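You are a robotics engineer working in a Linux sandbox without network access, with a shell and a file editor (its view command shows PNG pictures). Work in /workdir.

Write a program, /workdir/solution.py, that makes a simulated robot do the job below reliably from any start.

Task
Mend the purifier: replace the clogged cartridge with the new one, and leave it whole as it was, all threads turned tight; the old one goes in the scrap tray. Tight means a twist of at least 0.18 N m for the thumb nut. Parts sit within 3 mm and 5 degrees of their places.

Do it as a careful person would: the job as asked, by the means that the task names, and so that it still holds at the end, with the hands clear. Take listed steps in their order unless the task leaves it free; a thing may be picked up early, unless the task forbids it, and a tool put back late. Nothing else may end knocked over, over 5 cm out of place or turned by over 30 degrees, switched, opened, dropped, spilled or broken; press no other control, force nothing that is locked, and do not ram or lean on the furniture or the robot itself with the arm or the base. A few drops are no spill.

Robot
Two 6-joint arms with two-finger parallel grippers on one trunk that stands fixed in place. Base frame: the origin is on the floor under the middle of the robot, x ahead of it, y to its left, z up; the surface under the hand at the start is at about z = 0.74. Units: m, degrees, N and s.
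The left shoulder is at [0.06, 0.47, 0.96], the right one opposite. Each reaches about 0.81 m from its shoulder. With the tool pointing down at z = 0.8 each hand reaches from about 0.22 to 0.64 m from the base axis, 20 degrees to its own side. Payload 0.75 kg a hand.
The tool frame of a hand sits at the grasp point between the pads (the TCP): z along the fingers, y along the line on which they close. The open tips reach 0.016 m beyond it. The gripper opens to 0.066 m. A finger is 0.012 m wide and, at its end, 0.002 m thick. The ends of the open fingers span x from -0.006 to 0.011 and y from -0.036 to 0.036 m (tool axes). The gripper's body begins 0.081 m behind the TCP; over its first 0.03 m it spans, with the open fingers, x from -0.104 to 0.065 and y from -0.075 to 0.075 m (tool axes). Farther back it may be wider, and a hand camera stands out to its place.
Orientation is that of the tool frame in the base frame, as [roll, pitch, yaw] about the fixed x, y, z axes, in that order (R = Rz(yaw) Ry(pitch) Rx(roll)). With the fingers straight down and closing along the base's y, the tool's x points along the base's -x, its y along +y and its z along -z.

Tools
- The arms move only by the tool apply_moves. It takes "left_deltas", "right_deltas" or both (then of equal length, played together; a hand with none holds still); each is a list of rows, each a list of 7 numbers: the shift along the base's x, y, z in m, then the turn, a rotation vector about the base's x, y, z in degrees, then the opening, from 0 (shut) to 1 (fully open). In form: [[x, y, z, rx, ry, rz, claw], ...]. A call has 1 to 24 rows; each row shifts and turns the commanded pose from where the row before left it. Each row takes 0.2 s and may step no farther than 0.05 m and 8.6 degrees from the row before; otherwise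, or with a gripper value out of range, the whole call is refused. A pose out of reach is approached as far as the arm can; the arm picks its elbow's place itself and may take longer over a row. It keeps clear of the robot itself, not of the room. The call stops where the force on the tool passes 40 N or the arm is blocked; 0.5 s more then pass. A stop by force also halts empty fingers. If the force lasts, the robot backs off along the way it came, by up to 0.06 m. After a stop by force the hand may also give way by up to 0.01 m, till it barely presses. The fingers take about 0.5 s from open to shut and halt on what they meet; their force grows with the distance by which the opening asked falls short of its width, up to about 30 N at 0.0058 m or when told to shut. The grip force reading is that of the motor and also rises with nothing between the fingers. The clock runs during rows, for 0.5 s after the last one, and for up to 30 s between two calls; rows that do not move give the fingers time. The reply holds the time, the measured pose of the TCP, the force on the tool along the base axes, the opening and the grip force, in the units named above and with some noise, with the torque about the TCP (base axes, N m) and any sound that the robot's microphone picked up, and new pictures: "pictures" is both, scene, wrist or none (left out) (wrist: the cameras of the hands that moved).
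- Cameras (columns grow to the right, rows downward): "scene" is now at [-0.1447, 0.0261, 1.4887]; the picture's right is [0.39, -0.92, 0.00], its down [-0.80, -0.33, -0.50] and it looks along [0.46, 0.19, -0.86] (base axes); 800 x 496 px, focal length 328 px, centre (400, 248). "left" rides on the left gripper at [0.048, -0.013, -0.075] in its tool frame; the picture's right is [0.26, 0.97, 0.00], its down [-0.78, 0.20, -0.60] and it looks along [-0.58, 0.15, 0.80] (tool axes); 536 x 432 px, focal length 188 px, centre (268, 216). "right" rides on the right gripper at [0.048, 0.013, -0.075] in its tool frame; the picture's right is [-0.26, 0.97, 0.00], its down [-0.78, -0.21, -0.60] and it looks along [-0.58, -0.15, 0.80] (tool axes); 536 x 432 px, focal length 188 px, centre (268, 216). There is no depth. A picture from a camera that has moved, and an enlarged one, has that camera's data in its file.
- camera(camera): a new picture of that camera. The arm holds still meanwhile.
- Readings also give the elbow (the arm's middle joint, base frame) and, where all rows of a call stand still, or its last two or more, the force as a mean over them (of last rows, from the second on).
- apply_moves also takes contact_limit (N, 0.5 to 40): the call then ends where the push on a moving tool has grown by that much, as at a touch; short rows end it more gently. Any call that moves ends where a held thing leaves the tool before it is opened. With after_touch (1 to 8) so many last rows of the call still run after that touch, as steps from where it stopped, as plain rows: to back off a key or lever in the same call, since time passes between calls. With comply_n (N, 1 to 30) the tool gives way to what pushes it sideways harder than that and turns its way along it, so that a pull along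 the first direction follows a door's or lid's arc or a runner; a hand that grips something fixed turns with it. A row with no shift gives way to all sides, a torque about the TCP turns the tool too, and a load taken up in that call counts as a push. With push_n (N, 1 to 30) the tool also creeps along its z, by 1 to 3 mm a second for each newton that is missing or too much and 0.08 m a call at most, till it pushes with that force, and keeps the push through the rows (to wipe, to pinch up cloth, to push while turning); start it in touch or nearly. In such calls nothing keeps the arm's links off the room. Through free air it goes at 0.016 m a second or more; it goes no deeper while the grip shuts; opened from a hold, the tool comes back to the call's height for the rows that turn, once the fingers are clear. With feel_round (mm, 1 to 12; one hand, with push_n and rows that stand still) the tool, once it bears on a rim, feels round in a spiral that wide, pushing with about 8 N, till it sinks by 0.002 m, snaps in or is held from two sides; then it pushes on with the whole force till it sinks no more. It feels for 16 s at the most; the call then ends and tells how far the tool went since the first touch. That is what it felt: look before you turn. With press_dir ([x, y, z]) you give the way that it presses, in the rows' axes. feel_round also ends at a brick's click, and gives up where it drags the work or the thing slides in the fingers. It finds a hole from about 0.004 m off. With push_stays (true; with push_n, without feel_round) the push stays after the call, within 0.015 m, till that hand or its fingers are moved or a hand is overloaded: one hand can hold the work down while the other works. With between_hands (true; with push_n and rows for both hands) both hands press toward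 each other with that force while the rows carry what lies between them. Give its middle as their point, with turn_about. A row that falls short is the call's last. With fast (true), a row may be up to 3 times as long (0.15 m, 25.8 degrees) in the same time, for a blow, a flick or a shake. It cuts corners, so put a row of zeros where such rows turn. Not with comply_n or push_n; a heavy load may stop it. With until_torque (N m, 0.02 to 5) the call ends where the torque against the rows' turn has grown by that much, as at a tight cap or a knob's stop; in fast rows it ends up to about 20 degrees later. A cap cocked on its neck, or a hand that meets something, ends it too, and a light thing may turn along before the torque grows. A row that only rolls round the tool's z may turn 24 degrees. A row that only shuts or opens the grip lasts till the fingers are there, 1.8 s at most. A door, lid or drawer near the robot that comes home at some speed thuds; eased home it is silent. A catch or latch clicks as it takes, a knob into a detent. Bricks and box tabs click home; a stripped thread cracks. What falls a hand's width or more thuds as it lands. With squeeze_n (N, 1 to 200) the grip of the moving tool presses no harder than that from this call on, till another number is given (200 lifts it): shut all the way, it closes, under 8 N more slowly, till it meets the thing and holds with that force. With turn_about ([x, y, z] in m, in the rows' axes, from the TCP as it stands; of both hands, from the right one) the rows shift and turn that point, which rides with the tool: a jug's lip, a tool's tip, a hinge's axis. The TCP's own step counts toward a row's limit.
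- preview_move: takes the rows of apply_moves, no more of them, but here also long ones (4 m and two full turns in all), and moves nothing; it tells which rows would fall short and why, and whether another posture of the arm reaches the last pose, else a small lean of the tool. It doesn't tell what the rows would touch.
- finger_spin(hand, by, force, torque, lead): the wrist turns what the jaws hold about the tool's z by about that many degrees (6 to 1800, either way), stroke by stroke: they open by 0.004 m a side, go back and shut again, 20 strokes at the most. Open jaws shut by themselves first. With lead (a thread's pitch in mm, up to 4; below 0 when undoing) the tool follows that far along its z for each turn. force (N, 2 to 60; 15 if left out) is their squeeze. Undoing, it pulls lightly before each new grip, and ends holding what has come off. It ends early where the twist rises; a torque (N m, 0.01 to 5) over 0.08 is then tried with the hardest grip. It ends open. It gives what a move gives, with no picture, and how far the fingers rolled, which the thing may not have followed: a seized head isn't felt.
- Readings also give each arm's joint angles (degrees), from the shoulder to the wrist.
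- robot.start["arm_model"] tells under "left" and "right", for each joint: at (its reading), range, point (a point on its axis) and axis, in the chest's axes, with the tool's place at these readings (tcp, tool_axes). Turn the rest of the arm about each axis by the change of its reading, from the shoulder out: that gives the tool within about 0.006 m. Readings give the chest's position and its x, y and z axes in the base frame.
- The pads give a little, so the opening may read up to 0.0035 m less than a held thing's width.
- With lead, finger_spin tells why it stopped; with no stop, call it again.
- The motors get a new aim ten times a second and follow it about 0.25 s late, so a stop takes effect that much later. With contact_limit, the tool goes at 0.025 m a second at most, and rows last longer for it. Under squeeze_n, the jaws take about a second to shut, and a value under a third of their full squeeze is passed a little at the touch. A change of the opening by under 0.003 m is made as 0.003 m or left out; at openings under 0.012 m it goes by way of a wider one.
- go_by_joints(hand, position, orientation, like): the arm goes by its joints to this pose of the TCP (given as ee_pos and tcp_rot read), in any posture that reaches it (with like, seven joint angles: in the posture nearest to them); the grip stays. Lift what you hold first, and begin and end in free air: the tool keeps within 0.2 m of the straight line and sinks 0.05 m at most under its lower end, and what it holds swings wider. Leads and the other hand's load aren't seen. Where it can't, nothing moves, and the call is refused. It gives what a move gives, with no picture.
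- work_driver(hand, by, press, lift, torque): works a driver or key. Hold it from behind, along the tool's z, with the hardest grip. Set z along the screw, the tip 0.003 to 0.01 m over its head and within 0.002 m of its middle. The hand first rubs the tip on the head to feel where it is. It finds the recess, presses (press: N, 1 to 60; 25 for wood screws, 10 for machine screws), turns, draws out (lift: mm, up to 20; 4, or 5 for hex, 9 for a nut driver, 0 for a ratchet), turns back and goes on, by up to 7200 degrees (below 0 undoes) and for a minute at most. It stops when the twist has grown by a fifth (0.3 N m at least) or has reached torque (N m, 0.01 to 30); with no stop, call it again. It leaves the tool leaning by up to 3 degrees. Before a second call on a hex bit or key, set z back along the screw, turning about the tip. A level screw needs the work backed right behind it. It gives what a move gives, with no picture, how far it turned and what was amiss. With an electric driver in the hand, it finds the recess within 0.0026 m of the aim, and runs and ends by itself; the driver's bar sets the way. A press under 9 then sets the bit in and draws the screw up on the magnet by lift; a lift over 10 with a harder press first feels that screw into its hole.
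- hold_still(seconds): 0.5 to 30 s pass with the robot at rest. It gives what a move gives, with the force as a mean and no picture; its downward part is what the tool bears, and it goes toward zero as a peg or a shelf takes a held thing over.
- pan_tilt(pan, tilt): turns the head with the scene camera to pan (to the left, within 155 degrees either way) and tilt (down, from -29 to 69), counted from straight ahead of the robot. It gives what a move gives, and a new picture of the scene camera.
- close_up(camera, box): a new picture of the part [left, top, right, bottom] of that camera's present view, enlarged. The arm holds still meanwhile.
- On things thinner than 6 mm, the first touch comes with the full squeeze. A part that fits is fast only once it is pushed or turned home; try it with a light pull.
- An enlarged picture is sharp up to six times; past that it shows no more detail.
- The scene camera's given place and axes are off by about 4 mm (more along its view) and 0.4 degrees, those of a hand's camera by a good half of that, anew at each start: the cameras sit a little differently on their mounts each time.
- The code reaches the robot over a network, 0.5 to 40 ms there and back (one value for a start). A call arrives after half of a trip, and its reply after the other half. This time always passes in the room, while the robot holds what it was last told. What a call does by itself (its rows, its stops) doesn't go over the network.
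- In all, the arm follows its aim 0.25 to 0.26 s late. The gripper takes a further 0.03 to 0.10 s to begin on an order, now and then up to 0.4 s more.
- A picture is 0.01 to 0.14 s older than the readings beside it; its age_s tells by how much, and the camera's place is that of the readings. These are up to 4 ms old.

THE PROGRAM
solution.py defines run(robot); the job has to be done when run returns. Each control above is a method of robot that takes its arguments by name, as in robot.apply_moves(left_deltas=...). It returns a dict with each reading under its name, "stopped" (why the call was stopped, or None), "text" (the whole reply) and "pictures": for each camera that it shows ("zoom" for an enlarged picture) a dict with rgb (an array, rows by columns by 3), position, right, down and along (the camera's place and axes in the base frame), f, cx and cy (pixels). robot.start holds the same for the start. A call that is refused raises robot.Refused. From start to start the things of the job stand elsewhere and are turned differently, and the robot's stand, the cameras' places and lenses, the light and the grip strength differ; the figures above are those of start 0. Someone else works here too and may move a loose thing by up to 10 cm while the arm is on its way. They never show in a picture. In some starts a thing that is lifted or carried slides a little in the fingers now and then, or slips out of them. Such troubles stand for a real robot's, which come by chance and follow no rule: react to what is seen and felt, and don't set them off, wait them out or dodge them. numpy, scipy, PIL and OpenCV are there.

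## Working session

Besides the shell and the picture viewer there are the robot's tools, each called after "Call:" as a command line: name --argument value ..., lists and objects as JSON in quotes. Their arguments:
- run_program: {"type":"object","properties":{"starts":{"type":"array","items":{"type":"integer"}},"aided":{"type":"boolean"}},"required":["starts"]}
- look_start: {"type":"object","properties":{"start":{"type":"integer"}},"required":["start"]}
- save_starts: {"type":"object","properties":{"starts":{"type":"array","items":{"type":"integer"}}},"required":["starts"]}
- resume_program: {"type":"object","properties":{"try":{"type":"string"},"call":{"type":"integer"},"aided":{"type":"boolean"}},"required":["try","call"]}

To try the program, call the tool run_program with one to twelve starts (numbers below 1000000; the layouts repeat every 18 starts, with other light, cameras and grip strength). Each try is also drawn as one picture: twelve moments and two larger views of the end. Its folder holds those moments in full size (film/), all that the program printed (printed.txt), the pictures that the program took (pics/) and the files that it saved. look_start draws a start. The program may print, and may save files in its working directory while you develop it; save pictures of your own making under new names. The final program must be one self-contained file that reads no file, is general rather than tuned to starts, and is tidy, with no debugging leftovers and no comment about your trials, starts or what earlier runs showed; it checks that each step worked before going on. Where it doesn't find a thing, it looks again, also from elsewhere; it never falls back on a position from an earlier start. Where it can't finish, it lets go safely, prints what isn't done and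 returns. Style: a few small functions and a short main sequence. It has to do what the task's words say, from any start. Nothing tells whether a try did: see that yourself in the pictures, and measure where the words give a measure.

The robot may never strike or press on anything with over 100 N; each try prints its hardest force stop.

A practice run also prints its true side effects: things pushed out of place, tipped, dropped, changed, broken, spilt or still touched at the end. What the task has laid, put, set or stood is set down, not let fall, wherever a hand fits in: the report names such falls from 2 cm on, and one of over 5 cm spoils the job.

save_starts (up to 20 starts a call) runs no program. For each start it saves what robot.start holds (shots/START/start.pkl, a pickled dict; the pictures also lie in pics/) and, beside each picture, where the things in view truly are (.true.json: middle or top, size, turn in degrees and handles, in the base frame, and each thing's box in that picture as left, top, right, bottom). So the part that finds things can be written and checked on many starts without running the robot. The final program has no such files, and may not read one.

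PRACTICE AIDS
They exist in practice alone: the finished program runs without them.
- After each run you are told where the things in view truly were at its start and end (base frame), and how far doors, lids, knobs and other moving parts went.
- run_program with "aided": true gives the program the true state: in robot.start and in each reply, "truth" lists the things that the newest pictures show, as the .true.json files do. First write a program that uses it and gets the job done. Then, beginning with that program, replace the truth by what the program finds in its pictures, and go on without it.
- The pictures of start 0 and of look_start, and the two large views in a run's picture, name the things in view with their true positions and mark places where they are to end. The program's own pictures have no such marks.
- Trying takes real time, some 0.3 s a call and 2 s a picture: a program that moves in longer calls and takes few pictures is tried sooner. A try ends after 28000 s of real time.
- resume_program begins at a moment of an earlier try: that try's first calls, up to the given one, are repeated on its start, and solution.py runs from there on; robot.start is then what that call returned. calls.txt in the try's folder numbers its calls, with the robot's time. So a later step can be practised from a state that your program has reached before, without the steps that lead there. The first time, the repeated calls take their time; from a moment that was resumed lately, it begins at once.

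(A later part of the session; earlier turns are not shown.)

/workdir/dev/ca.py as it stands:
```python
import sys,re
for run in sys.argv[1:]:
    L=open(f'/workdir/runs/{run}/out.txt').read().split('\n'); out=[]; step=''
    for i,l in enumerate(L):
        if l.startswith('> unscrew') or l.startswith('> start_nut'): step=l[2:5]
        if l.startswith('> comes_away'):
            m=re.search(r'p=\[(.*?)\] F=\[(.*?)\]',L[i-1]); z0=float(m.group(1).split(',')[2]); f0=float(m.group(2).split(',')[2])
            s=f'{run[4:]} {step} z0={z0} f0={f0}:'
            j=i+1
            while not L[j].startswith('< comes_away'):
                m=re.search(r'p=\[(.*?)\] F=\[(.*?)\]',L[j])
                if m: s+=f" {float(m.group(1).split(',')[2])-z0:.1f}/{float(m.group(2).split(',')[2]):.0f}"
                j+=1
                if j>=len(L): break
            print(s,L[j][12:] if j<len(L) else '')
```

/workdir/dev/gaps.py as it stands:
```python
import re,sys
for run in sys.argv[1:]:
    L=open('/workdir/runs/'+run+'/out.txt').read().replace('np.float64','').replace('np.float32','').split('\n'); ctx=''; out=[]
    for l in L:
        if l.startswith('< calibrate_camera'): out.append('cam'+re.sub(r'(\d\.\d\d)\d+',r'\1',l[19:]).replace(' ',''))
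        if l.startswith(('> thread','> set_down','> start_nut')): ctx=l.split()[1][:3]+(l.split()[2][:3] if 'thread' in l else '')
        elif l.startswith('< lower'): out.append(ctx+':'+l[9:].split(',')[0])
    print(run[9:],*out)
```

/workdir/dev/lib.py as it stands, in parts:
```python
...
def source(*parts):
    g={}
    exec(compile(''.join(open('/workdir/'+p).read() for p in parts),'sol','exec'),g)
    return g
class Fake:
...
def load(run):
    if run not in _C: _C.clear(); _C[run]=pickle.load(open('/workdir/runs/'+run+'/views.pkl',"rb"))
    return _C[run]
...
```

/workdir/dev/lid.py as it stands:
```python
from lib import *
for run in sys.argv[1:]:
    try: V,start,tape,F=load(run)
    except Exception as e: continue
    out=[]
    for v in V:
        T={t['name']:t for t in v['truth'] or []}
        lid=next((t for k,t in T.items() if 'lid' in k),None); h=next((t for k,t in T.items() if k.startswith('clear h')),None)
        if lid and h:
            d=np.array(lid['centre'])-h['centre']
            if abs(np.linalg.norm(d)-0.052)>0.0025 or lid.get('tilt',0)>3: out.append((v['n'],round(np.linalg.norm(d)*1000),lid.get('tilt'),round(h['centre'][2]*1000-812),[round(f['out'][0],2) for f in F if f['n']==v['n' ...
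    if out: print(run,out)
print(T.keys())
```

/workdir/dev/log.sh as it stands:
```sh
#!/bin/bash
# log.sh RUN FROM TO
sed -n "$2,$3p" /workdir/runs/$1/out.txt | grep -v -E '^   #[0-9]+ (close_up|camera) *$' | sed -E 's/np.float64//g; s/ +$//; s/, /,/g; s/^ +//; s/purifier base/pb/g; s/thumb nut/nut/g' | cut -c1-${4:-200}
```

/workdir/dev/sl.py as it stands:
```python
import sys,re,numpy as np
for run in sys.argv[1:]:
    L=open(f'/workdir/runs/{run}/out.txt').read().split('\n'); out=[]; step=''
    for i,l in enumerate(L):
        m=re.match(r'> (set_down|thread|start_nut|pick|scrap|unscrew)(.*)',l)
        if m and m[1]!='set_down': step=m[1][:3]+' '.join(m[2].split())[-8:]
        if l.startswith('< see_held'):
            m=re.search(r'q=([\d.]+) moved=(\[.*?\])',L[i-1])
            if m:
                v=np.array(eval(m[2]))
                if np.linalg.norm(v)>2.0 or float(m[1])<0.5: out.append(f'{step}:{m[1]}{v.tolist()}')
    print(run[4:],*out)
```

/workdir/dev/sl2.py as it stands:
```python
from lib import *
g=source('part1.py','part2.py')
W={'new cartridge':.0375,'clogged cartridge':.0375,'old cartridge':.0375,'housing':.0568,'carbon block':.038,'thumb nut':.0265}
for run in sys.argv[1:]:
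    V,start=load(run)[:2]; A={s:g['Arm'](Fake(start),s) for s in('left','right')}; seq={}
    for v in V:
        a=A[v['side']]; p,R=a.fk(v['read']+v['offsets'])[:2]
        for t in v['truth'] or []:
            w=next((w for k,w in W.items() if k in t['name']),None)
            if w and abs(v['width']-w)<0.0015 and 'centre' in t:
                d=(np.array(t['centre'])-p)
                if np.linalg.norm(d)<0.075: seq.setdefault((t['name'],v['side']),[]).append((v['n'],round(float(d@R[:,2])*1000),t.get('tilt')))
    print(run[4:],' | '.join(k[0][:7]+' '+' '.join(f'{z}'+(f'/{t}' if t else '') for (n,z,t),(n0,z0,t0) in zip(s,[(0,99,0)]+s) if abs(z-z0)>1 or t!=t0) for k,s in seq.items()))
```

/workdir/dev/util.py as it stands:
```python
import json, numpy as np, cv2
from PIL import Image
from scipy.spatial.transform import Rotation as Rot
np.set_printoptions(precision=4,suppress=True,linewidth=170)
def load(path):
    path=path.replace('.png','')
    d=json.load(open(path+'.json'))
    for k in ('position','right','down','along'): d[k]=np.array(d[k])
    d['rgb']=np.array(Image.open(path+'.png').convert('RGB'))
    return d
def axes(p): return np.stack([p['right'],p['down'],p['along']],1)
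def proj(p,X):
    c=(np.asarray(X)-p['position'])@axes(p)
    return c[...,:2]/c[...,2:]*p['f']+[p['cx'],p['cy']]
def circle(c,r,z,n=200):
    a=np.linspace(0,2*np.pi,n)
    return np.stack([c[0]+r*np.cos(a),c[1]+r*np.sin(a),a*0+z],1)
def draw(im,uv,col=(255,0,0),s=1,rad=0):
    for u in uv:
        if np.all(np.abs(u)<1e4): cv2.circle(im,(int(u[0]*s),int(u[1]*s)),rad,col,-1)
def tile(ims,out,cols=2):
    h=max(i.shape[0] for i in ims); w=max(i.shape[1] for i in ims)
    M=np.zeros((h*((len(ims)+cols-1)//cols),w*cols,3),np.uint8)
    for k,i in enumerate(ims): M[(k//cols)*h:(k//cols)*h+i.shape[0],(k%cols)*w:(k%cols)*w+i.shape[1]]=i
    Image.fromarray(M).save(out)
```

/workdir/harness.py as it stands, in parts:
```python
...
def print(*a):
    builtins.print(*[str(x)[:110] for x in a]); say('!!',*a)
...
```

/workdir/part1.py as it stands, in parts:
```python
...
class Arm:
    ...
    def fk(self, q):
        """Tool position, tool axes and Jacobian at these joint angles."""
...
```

```bash
cd /workdir/dev; R=$(ls ../runs | grep ^020); python gaps.py $R | sed -E 's/cam\[[^]]*\] //g; s/set:[-0-9.]+ //g' | cut -c1-220; python ca.py $R | grep sta | cut -c1-150; grep -B22 -A22 "slipped" ../runs/020_start155/out.txt | grep -v close_up | cut -c1-200; python lid.py $R | cut -c1-300
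```

```text
117 thrnew:1.3 thrcen:51.9 thrcen:51.5 thrcen:51.2 thrcen:52.9 thrcen:0.6 thrcar:0.3 thrhou:0.5 sta:-1.0
126 thrnew:44.9 thrnew:1.0 thrcen:50.9 thrcen:51.1 thrcen:51.7 thrcen:50.3 thrcen:0.3 thrcar:-0.2 thrhou:1.1 sta:-0.8 sta:-0.1 sta:-2.8
137 thrnew:44.0 thrnew:43.5 thrnew:43.8 thrnew:44.1 thrnew:0.2 thrcen:0.6 thrcar:-0.1 thrhou:0.8 sta:-0.5 sta:-0.3 sta:0.1 sta:-2.6
139 thrnew:0.3 thrcen:0.3 thrcar:-0.3 thrhou:0.1 sta:-0.1
142 thrnew:97.6 thrnew:1.3 thrcen:51.5 thrcen:52.6 thrcen:52.1 thrcen:52.2 thrcen:51.0 thrcen:52.8 thrcen:37.4 thrcen:37.5 thrcen:37.5 thrcen:0.6 thrcar:42.8 thrcar:0.3 thrhou:4.0 sta:0.4
143 thrnew:-0.0 thrcen:-0.0 thrcar:-0.5 thrhou:0.9 sta:-0.2
144 thrnew:44.9 thrnew:0.8 thrcen:0.4 thrcar:-0.0 thrhou:0.7 sta:-0.8
145 thrnew:44.5 thrnew:0.2 thrcen:37.0 thrcen:-0.3 thrcar:-0.3 thrhou:0.1 sta:-0.2 sta:-0.4
146 thrnew:0.5 thrcen:37.2 thrcen:0.4 thrcar:-0.2 thrhou:1.0 sta:-0.9
147 thrnew:0.6 thrcen:0.1 thrcar:-0.3 thrhou:0.3 sta:-0.4 sta:-3.0
149 thrnew:0.3 thrcen:50.2 thrcen:-0.9 thrcar:42.8 thrcar:42.5 thrcar:28.2 thrcar:28.2 thrcar:-0.1 thrhou:0.9 sta:-1.4
155 thrnew:-0.1 thrcen:50.2 thrcen:-0.0 thrcar:-0.1 thrhou:0.5 sta:-2.7
start117 uns z0=161.3 f0=11.3: 0.5/-15 0.1/-6  False
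start117 uns z0=163.0 f0=11.9: 4.3/-2 4.6/-1 4.8/-2 4.9/-2 6.5/-1  True
start117 sta z0=158.9 f0=11.0: -0.1/-6 0.0/-10 -0.1/-5  False
start126 uns z0=161.7 f0=14.1: 0.2/-2 1.1/-2 3.1/-2 3.6/-1 4.6/-2 5.3/-2 7.3/-2  True
start126 sta z0=168.6 f0=6.3: 0.4/-4 4.0/-1 4.1/-1 4.2/-0 4.7/-1 5.2/-2 8.4/-2  True
start126 sta z0=168.5 f0=6.3: 0.4/-2 1.6/-2 2.0/-3 2.5/-2 5.9/-2  True
start126 sta z0=164.4 f0=9.5: 0.1/-4 0.2/-10 0.2/4  False
start137 uns z0=160.7 f0=10.6: 0.1/-7 0.0/-12 0.0/0  False
start137 uns z0=161.9 f0=12.7: 0.2/-12 0.2/1  False
start137 uns z0=162.2 f0=10.7: 1.7/-2 1.4/-2 2.0/-4 2.8/-4 3.9/-3 4.5/-3 6.3/-3  True
start137 sta z0=162.8 f0=9.4: 0.2/-1 0.4/-2 1.0/-3 2.6/-2 3.4/-3 5.2/-2 6.9/-4  True
start137 sta z0=162.3 f0=8.2: 2.9/-3 3.1/-0 3.1/-2 5.4/-3 5.5/-2  True
start137 sta z0=159.7 f0=3.3: 0.1/-2 0.4/-2 1.0/-4 2.9/-3 3.3/-2 4.1/-3 6.8/-2  True
start137 sta z0=158.5 f0=10.4: 0.1/-4 0.1/-7 0.1/-5  False
start139 uns z0=159.5 f0=11.5: -0.1/-9 -0.2/-3  False
start139 uns z0=162.7 f0=10.0: 3.4/-3 3.6/-2 3.8/-3 4.0/-2 6.1/-2  True
start139 sta z0=157.4 f0=9.1: -0.1/-5 -0.1/-10 -0.2/-4  False
start142 uns z0=159.0 f0=13.6: -0.1/-12 -0.2/-8  False
start142 uns z0=161.6 f0=15.9: 0.1/-5 0.1/-8 0.1/-1  False
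start142 uns z0=162.2 f0=14.9: 0.8/-3 1.3/-3 2.6/-3 3.5/-3 5.8/-4  True
start142 sta z0=160.1 f0=4.1: 0.1/-10 0.1/-2  False
start143 uns z0=158.0 f0=13.7: 0.2/-8 0.1/3  False
start143 uns z0=159.6 f0=13.7: 0.2/-11 0.1/1  False
start143 uns z0=162.6 f0=12.4: 0.1/-2 0.4/-2 1.0/-2 2.6/-3 4.8/-2 5.6/-4  True
start143 sta z0=159.8 f0=0.0: 0.2/-10 0.0/3  False
start144 uns z0=159.6 f0=13.3: 0.2/-1 0.5/-3 1.3/-2 2.1/-3 4.3/-4 5.9/-2  True
start144 sta z0=164.3 f0=12.0: 0.0/-9 0.0/-7  False
start145 uns z0=157.5 f0=5.6: 0.4/-12 0.4/-8  False
start145 uns z0=159.1 f0=8.9: 0.4/-11 0.2/2  False
start145 uns z0=159.5 f0=11.9: 2.5/-3 1.7/-1 5.0/-3 4.6/-1 6.7/-3  True
start145 sta z0=161.0 f0=5.0: 2.1/-1 0.1/-0 1.7/-2 3.0/-3 4.9/-4 6.4/-3  True
start145 sta z0=157.5 f0=0.7: 0.1/-7 0.2/-12 0.1/-1  False
start146 uns z0=160.3 f0=5.4: 0.9/-16 0.3/-1  False
start146 uns z0=162.3 f0=13.4: 0.2/-9 0.1/3  False
start146 uns z0=160.8 f0=7.9: 0.3/-3 0.9/-3 3.4/-3 6.7/-1  True
start146 sta z0=158.9 f0=7.8: 0.5/-14 0.1/-2  False
start147 uns z0=161.6 f0=8.9: -0.1/-8 -0.1/-0  False
start147 uns z0=162.6 f0=11.6: 0.0/-9 0.1/1  False
start147 uns z0=161.6 f0=6.9: 0.1/-3 1.1/-3 2.5/-2 5.2/-4 5.5/-1 6.5/-3  True
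start147 sta z0=164.0 f0=3.3: 1.5/-3 1.7/-1 2.8/-4 3.5/-2 4.9/-3 6.9/-2  True
start147 sta z0=160.5 f0=4.7: 0.0/-11 -0.1/-7  False
start149 uns z0=158.7 f0=12.9: 0.5/-13 0.3/-7  False
start149 uns z0=160.7 f0=10.5: 1.2/-2 2.5/-2 4.6/-4 5.3/-2 8.0/-1  True
start149 sta z0=158.2 f0=6.7: 0.1/-10 0.0/2  False
start155 uns z0=157.7 f0=13.2: 0.1/-9 0.1/-1  False
start155 uns z0=158.8 f0=12.5: 0.1/-11 0.1/-3  False
start155 uns z0=160.3 f0=10.5: 4.7/-0 4.6/-2 4.9/-2 5.1/-2 5.6/-2  True
start155 sta z0=159.3 f0=7.5: 0.2/-11 0.1/-0  False
   #238 t=320.2 l p=[248.9, 302.5, 185.2] F=[2.4, -1.8, -0.1] Mz=0.04 j4=132.5 j7=42.6 w=0.0497 {'position': [0.2520547598574603, 0.29791894808353514, 0.9297208556507053], 'like': [44.1, -14.0, 0.0, 1
   #239 t=323.1 l p=[364.3, 32.2, 205.3] F=[-3.9, 6.4, -1.3] Mz=0.02 j4=54.1 j7=42.9 w=0.0497     
      fit@240 q=0.84 moved=[0.1, 0.1, 0.1] at=[360.1, 31.8, -1.2] axis=[-0.1, -0.4, 1000.0]
   #241 t=324.8 l p=[364.3, 31.0, 140.9] F=[0.4, -0.5, 1.3] Mz=-0.01 j4=62.5 j7=43.1 w=0.0497     
      fit@242 q=0.80 moved=[-0.1, -0.3, -0.3] at=[360.0, 31.4, -1.5] axis=[0.1, -0.4, 1000.0]
   #243 t=326.3 l p=[363.8, 29.5, 124.3] F=[-0.3, -1.7, 2.1] Mz=0.01 j4=63.8 j7=43.0 w=0.0497     
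   #244 t=327.7 l p=[362.7, 30.8, 111.5] F=[0.0, 0.3, 1.4] Mz=0.0 j4=65.3 j7=43.0 w=0.0497     
   #245 t=328.6 l p=[362.6, 31.6, 106.7] F=[-0.2, 0.1, 0.8] Mz=-0.02 j4=65.4 j7=43.2 w=0.0497     
   #246 t=329.6 l p=[362.4, 31.6, 106.4] F=[-0.2, 1.1, 1.8] Mz=0.0 j4=65.4 j7=43.2 w=0.0497     
   #247 t=330.5 l p=[362.9, 30.5, 104.1] F=[1.1, -2.5, 2.1] Mz=0.0 j4=65.4 j7=43.2 w=0.0497     
   #248 t=331.5 l p=[362.2, 31.0, 106.6] F=[-2.7, 4.3, 0.1] Mz=-0.01 j4=64.9 j7=43.2 w=0.0497     
   #249 t=332.4 l p=[363.5, 29.7, 109.8] F=[-4.1, 5.2, 0.1] Mz=-0.03 j4=64.2 j7=43.2 w=0.0497     
> take  left centring ring
   #250 t=333.9 l p=[364.2, 30.5, 109.5] F=[-3.6, 6.0, -0.3] Mz=-0.02 j4=64.2 j7=43.2 w=0.0328 {'squeeze_n': 200}    
< take ([4.2, -0.1, 21.0], [2.7, 6.9, -1000.0])
   #251 t=336.2 l p=[364.1, 29.9, 167.4] F=[1.5, -0.9, -3.3] Mz=0.0 j4=58.4 j7=42.8 w=0.032     
> set_down  left 
   #252 t=337.6 l p=[364.0, 30.0, 182.7] F=[0.8, -0.6, -3.2] Mz=0.01 j4=56.5 j7=42.7 w=0.032     
   #253 t=338.4 l p=[363.7, 30.5, 182.9] F=[0.1, -0.2, 0.0] Mz=-0.01 j4=56.5 j7=42.7 w=0.032 {'position': [0.35663191353464685, 0.01786709252827512, 0.9340021163432501], 'like': [58.0, 39.6, 0.0, 56.5
   #254 t=341.0 l p=[272.4, 255.1, 188.2] F=[0.0, 0.2, -0.6] Mz=-0.03 j4=122.6 j7=44.1 w=0.0  stopped in row 8 (left hand): the held thing left the tool; the commanded pose is now the measured one  [(
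!! Mishap: the centring ring slipped out of the fingers
> back_off  left
   #255 t=341.9 l p=[272.4, 255.1, 188.2] F=[-0.3, -0.2, 0.3] Mz=0.01 j4=122.6 j7=44.1 w=0.0     
   #256 t=342.9 l p=[272.8, 254.7, 188.2] F=[0.4, -0.7, 0.0] Mz=0.02 j4=122.6 j7=44.1 w=0.0496 {'squeeze_n': 200}    
   #257 t=345.0 l p=[272.5, 255.6, 236.6] F=[0.4, 0.0, -2.2] Mz=-0.03 j4=116.6 j7=44.0 w=0.0496     
> back_off  right
> find  centring ring
   #258 t=345.8 l p=[272.9, 255.1, 237.3] F=[1.7, -1.2, -0.4] Mz=0.02 j4=116.5 j7=44.0 w=0.0496 {'position': [0.2739952009728823, 0.2501525879678294, 0.9831632157938504], 'like': [47.9, -8.9, 0.0, 116
   #259 t=348.5 l p=[253.2, 271.7, 313.0] F=[-0.1, 0.1, -2.7] Mz=0.03 j4=108.7 j7=-1.8 w=0.0496     
   #260 camera 
      fit@261 q=0.86 moved=[-2.5, -0.3, -3.9] at=[277.5, 239.7, 2.1] axis=[-0.0, 0.1, 1000.0]
      fit@261 q=0.82 moved=[-2.9, 0.0, -17.5] at=[277.1, 240.0, 4.5] axis=[0.1, -0.0, 1000.0]
< find (array([0.2775, 0.2397, 0.7421]), array([-0.    ,  0.0001,  1.    ]))
> pick  left centring ring
   #262 t=349.5 l p=[253.2, 271.6, 313.3] F=[1.0, -1.0, -1.4] Mz=-0.04 j4=108.7 j7=-1.8 w=0.0496 {'squeeze_n': 200}    
   #263 t=350.3 l p=[253.6, 271.2, 314.6] F=[2.6, -0.8, 0.7] Mz=0.02 j4=108.7 j7=-1.9 w=0.0496 {'position': [0.25489380917390003, 0.2684935351142139, 1.059319117927407], 'like': [48.4, -16.1, 0.0, 108
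   #264 t=352.2 l p=[279.3, 238.0, 183.3] F=[-0.4, -1.5, 2.2] Mz=0.03 j4=119.5 j7=-16.5 w=0.0496     
   #265 t=353.8 l p=[278.4, 237.5, 119.2] F=[0.6, -0.3, 0.4] Mz=0.03 j4=124.9 j7=-16.5 w=0.0496     
      fit@266 q=0.90 moved=[0.3, -0.9, -1.7] at=[277.9, 238.8, 0.4] axis=[-0.4, 0.6, 1000.0]
   #267 t=355.4 l p=[281.0, 235.6, 51.6] F=[1.4, -0.4, 2.3] Mz=0.0 j4=127.2 j7=-16.3 w=0.0494     
020_start142 [(694, 55, 0, 36, [np.float64(0.92)])]
dict_keys(['purifier base', 'centring ring', 'carbon block', 'clear housing', 'housing lid', 'new cartridge', 'thumb nut', 'clogged cartridge', 'filter scrap', 'parts board', 'leaflet', 'scrap tray'])
```

```bash
cd /workdir/dev && R=$(ls ../runs | grep ^020); python sl2.py $R | cut -c1-300; python sl.py $R | cut -c1-330; python - <<'E'
from lib import *
t=load('020_start155')[2]
print(t[254][2]['text'][:700])
E
```

```text
start117 new car 25/180 | thumb n 15 13/1 | clear h 54 | housing 2 | carbon  10 13 | clogged 25
start126 thumb n 13 19/1 19/2 19/1 19 | clear h 54 | housing 2 | carbon  11 10/1 | clogged 26/179 | new car 27/1 27 27/1
start137 thumb n 16 14/1 13 12 13/1 | clear h 54/1 53 | housing 2/1 1 | carbon  11 9 | clogged 25/179 | new car 24/1 24/2
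start139 thumb n 16 11 11/1 | clear h 54 54/1 54 | housing 2 2/1 2 | carbon  11 | clogged 28/178 | new car 28/1
start142 new car 27/179 25/180 25/179 | thumb n 16/1 13/1 14 | clear h 53 59/1 | housing 1 5 | carbon  10 10/1 | clogged 26/180
start143 thumb n 14/1 | clear h 54/1 55 54/1 | housing 2/1 3 2/1 | carbon  9 9/1 | clogged 25/180 | new car 26/1 26/2
start144 thumb n 12/1 18 | clear h 53 54/1 54 54/1 | housing 1 2/1 2 2/1 | carbon  10 | clogged 28/179 29/180 | new car 27/1 26 26/1
start145 new car 24/180 | housing 25 57 -9 0 | clear h 43 52 | carbon  9 | thumb n 11/1
start146 new car 26/179 26/178 26/179 | housing 29 60 -6 2 | clear h 46 54 | carbon  10/2 10/1 | thumb n 13/1
start147 thumb n 16/1 15 15/1 | clear h 55 56/1 56 | housing 3 4/1 4 | carbon  11 | clogged 25/179 25/180 | new car 26/1 26 26/1
start149 thumb n 13 11/1 11 | clear h 53/1 55 | housing 1/1 3 | carbon  10 | clogged 26/179 | new car 24
start155 thumb n 14/1 | clear h 54 52 | housing 2 0 | carbon  9 | clogged 26/179 27/180 | new car 25 25/2
start117 picartridge:0.70[2.6, -0.2, 0.3] stahumb nut:0.54[-1.0, 1.9, 1.7]
start126 uns:0.60[3.3, -2.4, 0.8] stahumb nut:0.61[2.5, -1.3, 0.3] stahumb nut:0.60[2.4, -1.4, -0.3]
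start137 uns:0.62[3.1, 0.7, -1.0] scrartridge:0.72[3.0, 0.9, -0.1] thrartridge:0.57[2.0, 0.1, -0.5] stahumb nut:0.58[1.7, 0.1, 1.4] stahumb nut:0.63[2.0, -1.1, 0.4] stahumb nut:0.63[2.2, -0.7, 0.1] stahumb nut:0.62[2.4, -0.8, 0.3]
start139 uns:0.60[2.2, -0.8, -0.3] scrartridge:0.72[3.1, 1.4, -0.8] thrartridge:0.63[-0.6, 0.5, -3.4] stahumb nut:0.61[0.3, -2.8, 4.1]
start142 picartridge:0.67[3.6, -0.1, -2.7] uns:0.62[1.5, 2.6, 1.5] scrartridge:0.78[1.9, 0.6, 0.6] thr its lid:0.83[0.6, -0.0, -2.0] stahumb nut:0.62[2.0, 0.6, 1.1]
start143 uns:0.61[1.4, 2.2, -0.3] scrartridge:0.56[3.2, 0.7, 0.7] thrartridge:0.60[2.2, 0.6, -0.9]
start144 uns:0.62[0.6, -2.1, 1.6] scrartridge:0.59[2.0, 0.2, -1.2] thr its lid:0.80[2.1, -0.0, 0.3] stahumb nut:0.58[0.7, -3.7, 1.3]
start145 uns:0.56[-0.9, -2.0, -0.2] stahumb nut:0.61[-2.9, -1.5, 1.9] stahumb nut:0.61[-2.1, 0.1, 0.2]
start146 picartridge:0.68[2.5, -0.0, -0.1] uns:0.66[-0.7, 2.2, 0.3] stahumb nut:0.57[-0.8, 1.6, 2.6]
start147 uns:0.56[-1.2, 2.1, 0.2] stahumb nut:0.63[-0.5, 2.4, 1.2] stahumb nut:0.60[-0.5, 2.6, 0.4]
start149 uns:0.60[0.4, -2.5, 0.1] stahumb nut:0.58[-0.8, -3.1, 1.8]
start155
clock: 341.0
left_ee_pos: [0.2717, 0.2508, 0.9272]
left_tcp_rot: [179.1, 3.4, 174.7]
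left_wrist_force: [0.0, 0.2, -0.6]
left_moment: [-0.05, -0.04, -0.03]
left_width: 0.0
left_grasp_force: 25.3
left_joint angles: [47.9, -5.3, 0.0, 122.6, -3.3, 60.9, 44.1]
left_elbow: [0.0809, 0.4469, 1.2641]
right_ee_pos: [0.2685, -0.3465, 1.062]
right_tcp_rot: [-179.8, -0.9, 178.7]
right_wrist_force: [-0.6, -0.5, -0.6]
right_moment: [0.0, 0.02, 0.01]
right_width: 0.066
right_grasp_force: 0.1
right_joint angles: [30.4, -21.5, 0.0, 111.3, 0.3, 91.1, 31.6]
right_elbow: [0.0131, -0.498, 1.2612]
left joints allow a turn about the tool's z of: [220.0, -130.0]
chest position: [0.0001, -0.0002, 0.9599]
chest axes: 
```

```bash
cd /workdir/dev && for r in 020_start142 014_start134; do n=$(grep -n "> pick  left housing" ../runs/$r/out.txt | tail -1 | cut -d: -f1); ./log.sh $r $n $((n+32)) 150; done; grep -h "< take" ../runs/0{19,20}*/out.txt | awk '{print $5}' | tr -d '],' | sort -n | awk '{printf "%s ",$1}'
```

```text
> pick  left housing with its lid
#675 t=815.9 l p=[353.3,137.1,184.1] F=[1.9,-2.7,-2.0] Mz=0.02 j4=88.7 j7=75.3 w=0.0661 {'squeeze_n': 200}
#676 t=816.6 l p=[353.3,137.1,184.3] F=[1.0,-1.4,0.7] Mz=0.01 j4=88.7 j7=75.3 w=0.0661 {'position': [0.3549814573277836,0.1336663628347019,0.932137807
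#677 t=820.8 l p=[283.0,26.8,203.2] F=[-3.4,5.1,-1.7] Mz=0.0 j4=69.6 j7=0.7 w=0.0661
fit@678 q=0.75 moved=[-0.0,0.0,-0.3] at=[280.6,30.8,0.2] axis=[-4.5,2.0,1000.0]
#679 t=822.5 l p=[281.1,28.9,138.1] F=[0.0,-0.7,2.1] Mz=0.0 j4=77.8 j7=0.7 w=0.0661
fit@680 q=0.75 moved=[0.0,0.0,0.1] at=[280.6,30.9,0.3] axis=[-3.5,2.0,1000.0]
#681 t=824.0 l p=[281.4,28.3,120.6] F=[0.9,-2.1,1.3] Mz=-0.03 j4=78.9 j7=0.7 w=0.0661
#682 t=825.4 l p=[281.1,29.2,107.7] F=[0.4,-0.2,2.0] Mz=0.06 j4=79.2 j7=0.7 w=0.0661
#683 t=826.3 l p=[281.6,28.0,105.3] F=[0.4,-0.5,1.1] Mz=-0.01 j4=79.6 j7=0.8 w=0.0661
> take  left housing with its lid
#684 t=827.8 l p=[281.3,28.1,104.8] F=[0.1,1.1,6.4] Mz=0.02 j4=79.8 j7=0.8 w=0.0562 {'squeeze_n': 200}
< take ([3.1,0.1,104.5],[0.3,-0.5,-1000.0])
#685 t=829.3 l p=[280.5,30.1,130.8] F=[0.8,-0.5,-4.2] Mz=0.03 j4=78.0 j7=0.8 w=0.0562
> thread  housing with its lid
> over_rod
#686 t=831.3 l p=[280.1,29.3,264.9] F=[0.1,-1.0,-3.2] Mz=0.01 j4=59.5 j7=0.5 w=0.0562
#687 t=832.0 l p=[280.7,28.8,265.2] F=[2.6,-4.1,1.2] Mz=-0.03 j4=59.5 j7=0.5 w=0.0562 {'position': [0.27964621255844824,0.026974347185803244,1.0136671
#688 t=835.6 l p=[354.6,136.2,271.0] F=[4.3,-5.5,-0.4] Mz=-0.03 j4=76.4 j7=60.3 w=0.0562
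> see_held left
fit@689 q=0.83 moved=[0.6,-0.0,-2.0] at=[352.4,135.7,164.5] axis=[8.1,1.3,1000.0]
< see_held ([2.9,-0.1,106.0],[-11.9,0.8,-999.9])
fit@690 q=0.94 moved=[0.0,0.4,-0.2] at=[351.2,137.1,0.2] axis=[-0.4,-0.2,1000.0]
#691 t=837.3 l p=[352.7,137.6,261.5] F=[4.3,-4.3,0.5] Mz=0.02 j4=78.8 j7=60.6 w=0.0562
fit@692 q=0.93 moved=[-0.1,-0.3,-0.2] at=[351.0,136.8,0.0] axis=[-0.3,-0.2,1000.0]
#693 t=841.4 l p=[353.7,136.9,168.0] F=[-0.1,0.5,1.4] Mz=0.04 j4=90.3 j7=61.0 w=0.0562
fit@694 q=0.92 moved=[0.1,0.3,0.2] at=[351.0,137.0,0.2] axis=[-0.3,-0.1,1000.0]
> pick  left housing with its lid
#515 t=663.7 l p=[413.9,86.1,183.1] F=[0.4,-0.4,-2.6] Mz=-0.02 j4=62.7 j7=-90.8 w=0.0659
#516 t=667.2 l p=[261.1,72.9,205.4] F=[1.6,-4.1,-1.4] Mz=-0.03 j4=86.6 j7=-1.4 w=0.0659
fit@517 q=0.73 moved=[-0.1,0.1,-0.1] at=[259.6,76.1,-0.1] axis=[-8.4,3.2,1000.0]
#518 t=668.9 l p=[259.6,75.3,137.3] F=[0.3,0.2,1.1] Mz=-0.01 j4=93.9 j7=-0.9 w=0.0659
fit@519 q=0.70 moved=[0.7,0.2,0.3] at=[260.3,76.3,0.1] axis=[-8.5,4.0,1000.0]
#520 t=670.3 l p=[260.0,73.8,120.3] F=[-0.2,-0.9,1.6] Mz=-0.01 j4=94.5 j7=-1.2 w=0.0659
#521 t=671.7 l p=[260.3,73.9,106.9] F=[-0.3,0.5,0.7] Mz=0.02 j4=95.0 j7=-1.3 w=0.0659
#522 t=672.6 l p=[260.6,73.6,104.7] F=[1.2,-0.4,1.9] Mz=-0.01 j4=95.1 j7=-1.3 w=0.0659
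> take  left housing with its lid
#523 t=674.0 l p=[261.1,73.6,104.2] F=[1.6,-0.5,4.6] Mz=0.01 j4=95.3 j7=-1.8 w=0.0562
< take ([2.9,0.9,104.1],[6.1,-9.2,-999.9])
#524 t=675.6 l p=[261.1,72.6,134.7] F=[0.1,-1.4,-4.5] Mz=0.01 j4=93.2 j7=-1.6 w=0.0562
> thread  housing with its lid
> over_rod
#525 t=677.5 l p=[261.1,71.6,270.5] F=[-0.1,-0.5,-2.8] Mz=0.03 j4=77.0 j7=-1.7 w=0.0562
#526 t=681.7 l p=[420.0,91.6,270.7] F=[-5.2,5.1,-3.9] Mz=-0.05 j4=46.1 j7=73.1 w=0.0562
> see_held left
fit@527 q=0.80 moved=[0.3,-0.2,-2.3] at=[417.0,90.2,164.4] axis=[14.3,9.6,999.9]
< see_held ([3.6,0.2,106.5],[-11.3,0.1,-999.9])
fit@528 q=0.96 moved=[2.7,-1.0,-0.3] at=[419.5,87.9,1.1] axis=[-0.2,0.3,1000.0]
#529 t=683.3 l p=[421.4,90.0,260.0] F=[-2.1,1.0,-0.6] Mz=0.04 j4=46.8 j7=73.7 w=0.0562
fit@530 q=0.95 moved=[-0.4,0.3,0.2] at=[419.1,88.2,1.2] axis=[-0.3,0.4,1000.0]
#531 t=687.3 l p=[421.9,88.5,166.7] F=[1.2,-1.4,0.1] Mz=0.01 j4=63.5 j7=73.6 w=0.0562
fit@532 q=0.95 moved=[0.5,0.1,-0.2] at=[419.5,88.3,1.1] axis=[-0.1,0.4,1000.0]
#533 t=688.3 l p=[422.2,88.3,164.9] F=[0.8,-1.2,0.6] Mz=0.01 j4=63.7 j7=73.6 w=0.0562
< over_rod ([0.5,-1.2,57.3],[('pb',[0.418,0.092,0.811],-29.0,0),('new cartridge',[0.411,0.095,0.8],-1.0,180),('nut',[0.467,0.317,0.747],-111.0,0)])
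8.2 9.0 9.3 10.4 11.2 17.6 17.6 17.7 17.7 17.8 17.8 17.8 17.8 17.8 17.9 17.9 18.1 18.2 18.2 18.2 18.3 18.3 18.3 18.4 18.4 18.4 18.4 18.5 18.5 18.5 18.5 18.5 18.5 18.5 18.6 18.6 18.7 18.7 18.7 18.8 18.9 18.9 18.9 19.0 19.0 19.2 19.3 19.4 19.4 19.5 19.5 19.6 19.7 19.7 20.0 20.0 20.1 20.4 20.4 20.6 20.6 20.6 20.6 20.7 20.7 20.7 20.8 20.8 20.8 20.9 20.9 20.9 20.9 21.0 21.0 21.0 21.0 21.1 21.1 21.1 21.1 21.2 21.3 21.3 21.3 21.3 21.3 21.3 21.4 21.5 21.5 21.6 21.6 21.6 21.6 21.6 21.7 21.7 21.7 21.8 21.8 21.8 21.9 21.9 21.9 22.0 22.0 22.1 22.2 22.2 22.3 22.3 22.3 22.3 22.4 22.6 22.8 22.8 22.9 23.2 23.2 23.5 23.7 27.3 27.4 28.3 52.6 52.8 53.0 53.2 53.3 53.6 53.6 53.6 53.7 53.7 53.8 53.8 53.8 53.9 53.9 53.9 53.9 54.0 54.1 54.2 54.2 54.2 54.2 54.2 54.3 54.4 54.4 54.4 54.4 54.4 54.5 54.5 54.5 54.5 54.6 54.6 54.6 54.6 54.6 54.7 54.7 54.7 54.7 54.8 54.8 54.8 54.8 54.8 54.8 54.8 54.8 54.8 54.8 54.8 54.9 55.0 55.0 55.0 55.0 55.0 55.0 55.0 55.1 55.1 55.1 55.1 55.1 55.2 55.2 55.2 55.2 55.2 55.2 55.3 55.3 55.3 55.4 55.4 55.4 55.7 56.1 56.2 100.7 101.0 102.5 102.5 102.6 102.6 102.8 102.9 102.9 102.9 102.9 103.0 103.2 103.2 103.2 103.2 103.3 103.4 103.4 103.5 103.5 103.5 103.5 103.5 103.5 103.5 103.6 103.6 103.7 103.7 103.8 103.8 103.8 103.8 103.8 103.9 103.9 103.9 103.9 104.0 104.1 104.1 104.1 104.3 104.5 104.7 104.9 105.2 
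```

```bash
cd /workdir/dev && cat > hs.py <<'E'
from lib import *
import re
g=source('part1.py','part2.py')
for run in sys.argv[1:]:
    V,start,tape=load(run)[:3]; A={s:g['Arm'](Fake(start),s) for s in('left','right')}; out=[]
    L=open(f'/workdir/runs/{run}/out.txt').read().split('\n')
    for i,l in enumerate(L):
        if l.startswith('> take') and 'housing' in l:
            m=re.search(r'#(\d+).*F=(\[.*?\]).* w=([\d.]+)',L[i+1]); n=int(m[1])
            v=next(v for v in V if v['n']>n); u=[v for v in V if v['n']<n][-1]
            a=A[v['side']]; p,R=a.fk(v['read']+v['offsets'])[:2]; T={t['name']:np.array(t['centre']) for t in v['truth'] if 'centre' in t}
            z=eval(L[i+2][7:])[0]
            out.append(f"w={m[3]} Fz={eval(m[2])[2]} take={z} lid={((T['housing lid']-p)@R*1000).round().astype(int).tolist()} gap={np.linalg.norm(T['housing lid']-T['clear housing'])*1000:.0f}")
    print(run[1:3],run[9:],*out,sep=' | ')
E
python hs.py $(ls ../runs | grep -E '^0(14|19|20)') | cut -c1-200
```

```text
14 | 120 | w=0.0571 Fz=6.2 take=[12.7, 0.2, 102.4] lid=[-3, 10, 1] gap=52 | w=0.0571 Fz=3.1 take=[13.8, 0.5, 103.8] lid=[-9, 12, 5] gap=52
14 | 121 | w=0.0565 Fz=7.7 take=[3.7, -0.2, 104.0] lid=[9, -7, 3] gap=52 | w=0.0565 Fz=8.3 take=[3.3, -0.2, 103.6] lid=[11, -5, 3] gap=52
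14 | 122 | w=0.0569 Fz=5.2 take=[2.3, -0.0, 102.1] lid=[4, -13, 1] gap=52 | w=0.0569 Fz=0.4 take=[4.1, -0.7, 104.7] lid=[14, -10, 4] gap=52
14 | 123 | w=0.0566 Fz=4.1 take=[12.9, -0.1, 102.5] lid=[-57, -108, 26] gap=52 | w=0.0562 Fz=4.5 take=[11.3, 0.8, 103.1] lid=[9, -9, 2] gap=52
14 | 124 | w=0.0568 Fz=6.2 take=[3.1, -0.0, 104.0] lid=[8, 9, 2] gap=52 | w=0.0568 Fz=-0.3 take=[3.9, 0.3, 103.8] lid=[0, 6, 4] gap=52
14 | 125 | w=0.0567 Fz=0.8 take=[5.9, 0.4, 105.2] lid=[5, -4, 3] gap=52 | w=0.0567 Fz=7.1 take=[3.2, -0.2, 104.1] lid=[6, -7, 3] gap=52
14 | 127 | w=0.0571 Fz=5.3 take=[2.3, -0.2, 104.4] lid=[-6, -1, 3] gap=52 | w=0.0571 Fz=2.4 take=[5.7, 0.4, 106.5] lid=[-2, 2, 4] gap=52
14 | 128 | w=0.0566 Fz=1.2 take=[14.5, -0.2, 104.2] lid=[6, 8, 3] gap=52 | w=0.0566 Fz=9.1 take=[14.4, -0.4, 103.5] lid=[9, 9, 1] gap=52
14 | 130 | w=0.0569 Fz=4.8 take=[22.7, 0.1, 102.0] lid=[6, -3, 2] gap=52 | w=0.0569 Fz=0.5 take=[21.4, -0.1, 100.3] lid=[4, -3, 1] gap=52
14 | 134 | w=0.0562 Fz=6.0 take=[5.4, -0.5, 102.2] lid=[-51, 148, 20] gap=52 | w=0.0562 Fz=4.6 take=[2.9, 0.9, 104.1] lid=[5, 11, 7] gap=55
14 | 135 | w=0.0571 Fz=7.7 take=[2.6, 0.1, 103.9] lid=[-201, 51, 18] gap=52 | w=0.0571 Fz=7.5 take=[3.0, -0.6, 103.9] lid=[1, 4, 3] gap=52
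14 | 137 | w=0.057 Fz=-0.2 take=[2.5, 0.1, 102.6] lid=[-1, 11, 0] gap=52
19 | 126 | w=0.0569 Fz=4.0 take=[3.1, -0.1, 104.3] lid=[4, -3, 2] gap=52 | w=0.0567 Fz=4.9 take=[3.6, -0.2, 103.2] lid=[4, -6, 2] gap=52
19 | 129 | w=0.0561 Fz=10.5 take=[3.2, 0.0, 103.2] lid=[9, -4, 3] gap=52 | w=0.0561 Fz=6.0 take=[3.7, 0.1, 103.8] lid=[11, 1, 2] gap=52
19 | 131 | w=0.0572 Fz=-0.7 take=[2.6, 0.3, 103.9] lid=[2, 0, 1] gap=52 | w=0.0572 Fz=3.0 take=[2.7, 0.6, 103.5] lid=[3, 0, 2] gap=52
19 | 132 | w=0.0565 Fz=2.7 take=[22.8, 0.4, 100.7] lid=[11, 1, 1] gap=52 | w=0.0565 Fz=6.8 take=[22.6, -0.8, 101.0] lid=[8, -5, 1] gap=52
19 | 133 | w=0.0571 Fz=4.4 take=[4.0, -0.1, 103.6] lid=[5, 0, 2] gap=52 | w=0.0571 Fz=0.0 take=[1.4, 1.0, 102.6] lid=[3, 1, 1] gap=52
19 | 134 | w=0.0567 Fz=2.4 take=[3.2, 0.4, 105.2] lid=[13, -10, 4] gap=52 | w=0.0562 Fz=6.7 take=[2.6, -0.4, 104.0] lid=[15, 6, 4] gap=52
19 | 136 | w=0.0567 Fz=2.4 take=[12.8, -0.1, 102.5] lid=[5, 0, 1] gap=52 | w=0.0567 Fz=7.0 take=[13.1, -0.8, 104.1] lid=[4, -1, 3] gap=52
19 | 137 | w=0.057 Fz=8.8 take=[3.1, 0.2, 103.2] lid=[-2, 0, 1] gap=52 | w=0.057 Fz=0.7 take=[4.0, 0.2, 103.8] lid=[1, -3, 3] gap=52
19 | 138 | w=0.0569 Fz=0.1 take=[12.0, -0.1, 103.5] lid=[3, 2, 1] gap=52 | w=0.0569 Fz=7.1 take=[13.8, 0.6, 103.8] lid=[2, 2, 3] gap=52
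19 | 139 | w=0.0571 Fz=4.3 take=[2.5, 0.0, 103.7] lid=[9, 0, 3] gap=52 | w=0.0569 Fz=10.9 take=[2.7, -0.3, 103.5] lid=[7, 6, 3] gap=52
19 | 140 | w=0.0568 Fz=6.0 take=[3.0, 0.0, 103.8] lid=[2, -1, 2] gap=52 | w=0.0568 Fz=10.3 take=[3.0, 0.2, 103.9] lid=[3, 0, 1] gap=52
19 | 141 | w=0.057 Fz=5.3 take=[12.2, 0.1, 103.4] lid=[10, -4, 1] gap=52 | w=0.057 Fz=2.2 take=[13.6, -0.1, 102.5] lid=[10, -6, 1] gap=52
20 | 117 | w=0.0566 Fz=5.8 take=[2.5, -0.3, 103.4] lid=[7, 4, 2] gap=52 | w=0.0566 Fz=3.7 take=[2.1, 0.2, 103.5] lid=[0, 5, 3] gap=52
20 | 126 | w=0.0569 Fz=5.6 take=[3.9, -0.1, 103.9] lid=[3, -4, 2] gap=52 | w=0.0569 Fz=6.9 take=[3.0, 0.2, 102.8] lid=[3, -6, 1] gap=52
20 | 137 | w=0.057 Fz=6.9 take=[2.6, -0.2, 104.1] lid=[-3, 0, 2] gap=52 | w=0.057 Fz=1.0 take=[-0.3, -0.6, 103.2] lid=[-2, -2, 1] gap=52
20 | 139 | w=0.0571 Fz=7.7 take=[3.1, -0.1, 103.8] lid=[8, 0, 2] gap=52 | w=0.0571 Fz=5.3 take=[3.8, 0.3, 102.9] lid=[5, 7, 2] gap=52
20 | 142 | w=0.0566 Fz=0.2 take=[2.6, -0.2, 103.3] lid=[2, -3, 1] gap=52 | w=0.0562 Fz=6.4 take=[3.1, 0.1, 104.5] lid=[3, -1, 5] gap=54
20 | 143 | w=0.0563 Fz=0.6 take=[2.2, -0.7, 104.1] lid=[1, -4, 2] gap=52 | w=0.0563 Fz=3.0 take=[1.1, 0.3, 103.6] lid=[4, -7, 2] gap=52
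20 | 144 | w=0.0569 Fz=0.9 take=[2.6, 0.1, 102.9] lid=[4, -3, 1] gap=52 | w=0.0569 Fz=-0.3 take=[1.7, -0.1, 103.5] lid=[3, -7, 2] gap=52
20 | 145 | w=0.057 Fz=-0.5 take=[2.9, -0.1, 102.9] lid=[51, -274, 19] gap=52 | w=0.057 Fz=1.3 take=[2.9, 0.6, 103.0] lid=[1, 4, 0] gap=52
20 | 146 | w=0.057 Fz=-0.1 take=[12.6, 0.8, 102.9] lid=[-20, 395, 21] gap=52 | w=0.057 Fz=1.9 take=[11.1, 0.0, 102.6] lid=[2, 2, 2] gap=52
20 | 147 | w=0.0561 Fz=-0.3 take=[2.0, -0.3, 103.5] lid=[8, -4, 3] gap=52 | w=0.0561 Fz=0.8 take=[2.0, 0.3, 103.9] lid=[11, -1, 4] gap=52
20 | 149 | w=0.057 Fz=8.0 take=[3.3, -0.2, 103.7] lid=[5, 2, 1] gap=52 | w=0.057 Fz=0.1 take=[4.1, 0.2, 104.9] lid=[6, -1, 3] gap=52
20 | 155 | w=0.0562 Fz=-1.1 take=[2.8, 0.1, 104.7] lid=[6, -2, 2] gap=52 | w=0.0563 Fz=6.8 take=[2.5, 0.1, 103.5] lid=[7, -6, 0] gap=52
```

```bash
cd /workdir/dev && cat > rg.py <<'E'
import sys,re,collections
D=collections.defaultdict(list)
for run in sys.argv[1:]:
    L=open(f'/workdir/runs/{run}/out.txt').read().split('\n')
    for i,l in enumerate(L):
        if l.startswith('> take'):
            name=l.split()[-1]
            try: z=eval(L[i+2][7:])[0][2]
            except Exception: continue
            m=re.search(r'F=(\[.*?\]).* w=([\d.]+)',L[i+1]); m0=re.search(r'F=(\[.*?\])',L[i-1])
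            held=next((eval(x[11:])[0][2] for x in L[i:i+40] if x.startswith('< see_held')),None)
            D[name].append((z,held,run[1:3]+':'+run[9:],eval(m0[1])[2] if m0 else None))
for k in ('ring','block','nut'):
    v=sorted(D[k]); print(k,len(v)); print(' '.join(f'{z}/{h}'+(f'[{r} F{f}]' if f and f>3.5 or j<3 or j>len(v)-9 else '') for j,(z,h,r,f) in enumerate(v)))
E
python rg.py $(ls ../runs | grep -E '^0(12|14|19|20)')
```

```text
ring 90
17.0/16.1[14:127 F1.7] 17.4/16.4[14:135 F1.3] 17.5/16.8[14:137 F1.4] 17.6/18.5 17.6/18.6 17.7/18.0 17.7/18.2 17.8/16.8 17.8/17.2 17.8/18.4 17.8/18.7 17.8/18.7 17.8/19.1 17.9/16.7 17.9/18.3 18.1/17.4 18.1/19.1 18.2/17.5 18.2/18.2 18.2/19.3 18.3/18.7 18.3/19.0 18.3/19.1 18.4/17.7 18.4/17.8 18.4/19.0 18.4/19.2 18.5/17.7 18.5/17.8 18.5/17.9 18.5/17.9 18.5/18.7 18.5/18.8 18.5/19.5 18.5/19.5 18.5/20.2 18.6/17.2 18.6/17.3 18.6/17.7 18.6/19.5 18.6/19.6 18.6/19.8 18.7/17.7 18.7/17.8 18.7/19.6 18.7/19.9 18.7/20.2 18.8/17.6 18.8/18.0 18.8/19.3 18.8/19.6 18.8/19.8 18.8/20.2 18.9/17.9 18.9/18.4 18.9/18.7 18.9/18.7 18.9/19.3 18.9/19.3 19.0/17.3 19.0/18.2 19.0/19.9 19.0/20.6 19.2/18.7 19.3/18.3 19.4/17.3 19.4/17.7 19.4/18.4 19.4/19.3 19.4/19.6 19.4/21.0 19.5/18.2 19.5/18.5 19.6/17.8 19.6/18.8 19.6/20.1 19.6/20.5 19.7/20.5 20.0/17.0 20.0/17.1 20.1/18.0 20.4/20.9 20.4/21.0[12:108 F1.6] 20.4/21.7[12:117 F2.9] 20.5/18.1[12:118 F1.5] 20.5/18.2[12:115 F1.2] 20.5/21.7[12:111 F2.6] 20.9/20.6[14:125 F0.0] 21.0/None[20:155 F0.1] 22.1/20.5[12:111 F1.3]
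block 88
19.1/19.3[14:128 F0.9] 19.7/19.5[20:146 F-0.5] 19.7/19.8[14:134 F1.0] 19.8/20.2 19.9/19.9 19.9/20.4 20.0/19.9 20.0/20.1 20.1/18.6 20.1/20.1 20.1/20.2 20.4/20.0 20.4/20.7 20.6/18.6 20.6/19.9 20.6/20.7 20.6/20.7 20.6/21.0 20.6/21.3 20.7/20.2 20.7/20.5 20.7/21.6 20.8/20.8 20.8/21.1 20.8/21.1 20.8/21.1 20.8/21.3 20.9/19.5 20.9/20.8 20.9/20.9 20.9/21.0 20.9/21.2 21.0/19.7 21.0/20.7 21.0/21.2 21.0/21.2 21.0/21.5 21.0/21.5 21.0/21.8 21.1/20.6 21.1/20.9 21.1/21.0 21.1/21.4 21.1/21.5 21.2/21.1 21.2/21.9 21.2/22.4 21.3/21.0 21.3/21.2 21.3/21.3 21.3/21.3 21.3/21.4 21.3/21.7 21.4/20.2 21.4/20.6 21.4/21.2 21.4/21.8 21.4/21.9 21.5/21.3 21.5/21.5 21.5/21.7 21.5/21.7 21.6/20.4 21.6/21.0 21.6/21.6 21.6/21.7 21.6/21.8 21.6/22.3 21.7/21.3 21.7/21.4 21.7/22.3 21.8/21.7 21.8/21.7 21.9/21.8 21.9/21.9 21.9/22.1 21.9/22.2 22.0/20.9 22.1/22.2 22.2/21.8 22.3/21.2[19:126 F-0.3] 22.3/22.1[19:133 F-0.7] 22.4/20.6[12:110 F2.2] 23.0/22.9[14:122 F-0.5] 23.5/22.7[19:139 F0.1] 23.7/21.9[19:134 F-0.5] 24.0/23.7[14:130 F2.8] 24.5/24.9[14:123 F-0.6]
nut 43
19.9/19.6[12:110 F2.1] 20.8/19.2[12:117 F2.1] 20.9/20.8[12:118 F1.7] 21.0/18.5 21.2/20.6 21.3/19.7 21.3/19.7 21.3/21.0 21.5/19.7 21.5/20.2 21.6/19.8 21.6/19.9 21.6/25.8 21.7/20.1 21.8/20.1 21.8/20.3 21.9/18.3 21.9/19.9 21.9/20.6 22.0/19.8 22.0/20.1 22.2/17.8 22.2/21.2 22.3/20.0 22.3/20.3 22.3/20.3 22.3/20.5 22.4/21.6 22.6/21.1 22.6/21.7 22.8/20.4 22.8/20.7 22.9/20.7 22.9/21.7 22.9/22.0 23.2/21.1[12:114 F2.2] 23.2/22.5[20:155 F2.1] 23.2/22.9[19:139 F1.4] 23.6/21.5[14:135 F1.1] 23.6/22.6[14:134 F2.2] 27.3/25.9[20:144 F1.5] 27.4/25.9[20:126 F1.2] 28.3/26.1[19:126 F1.2]
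```

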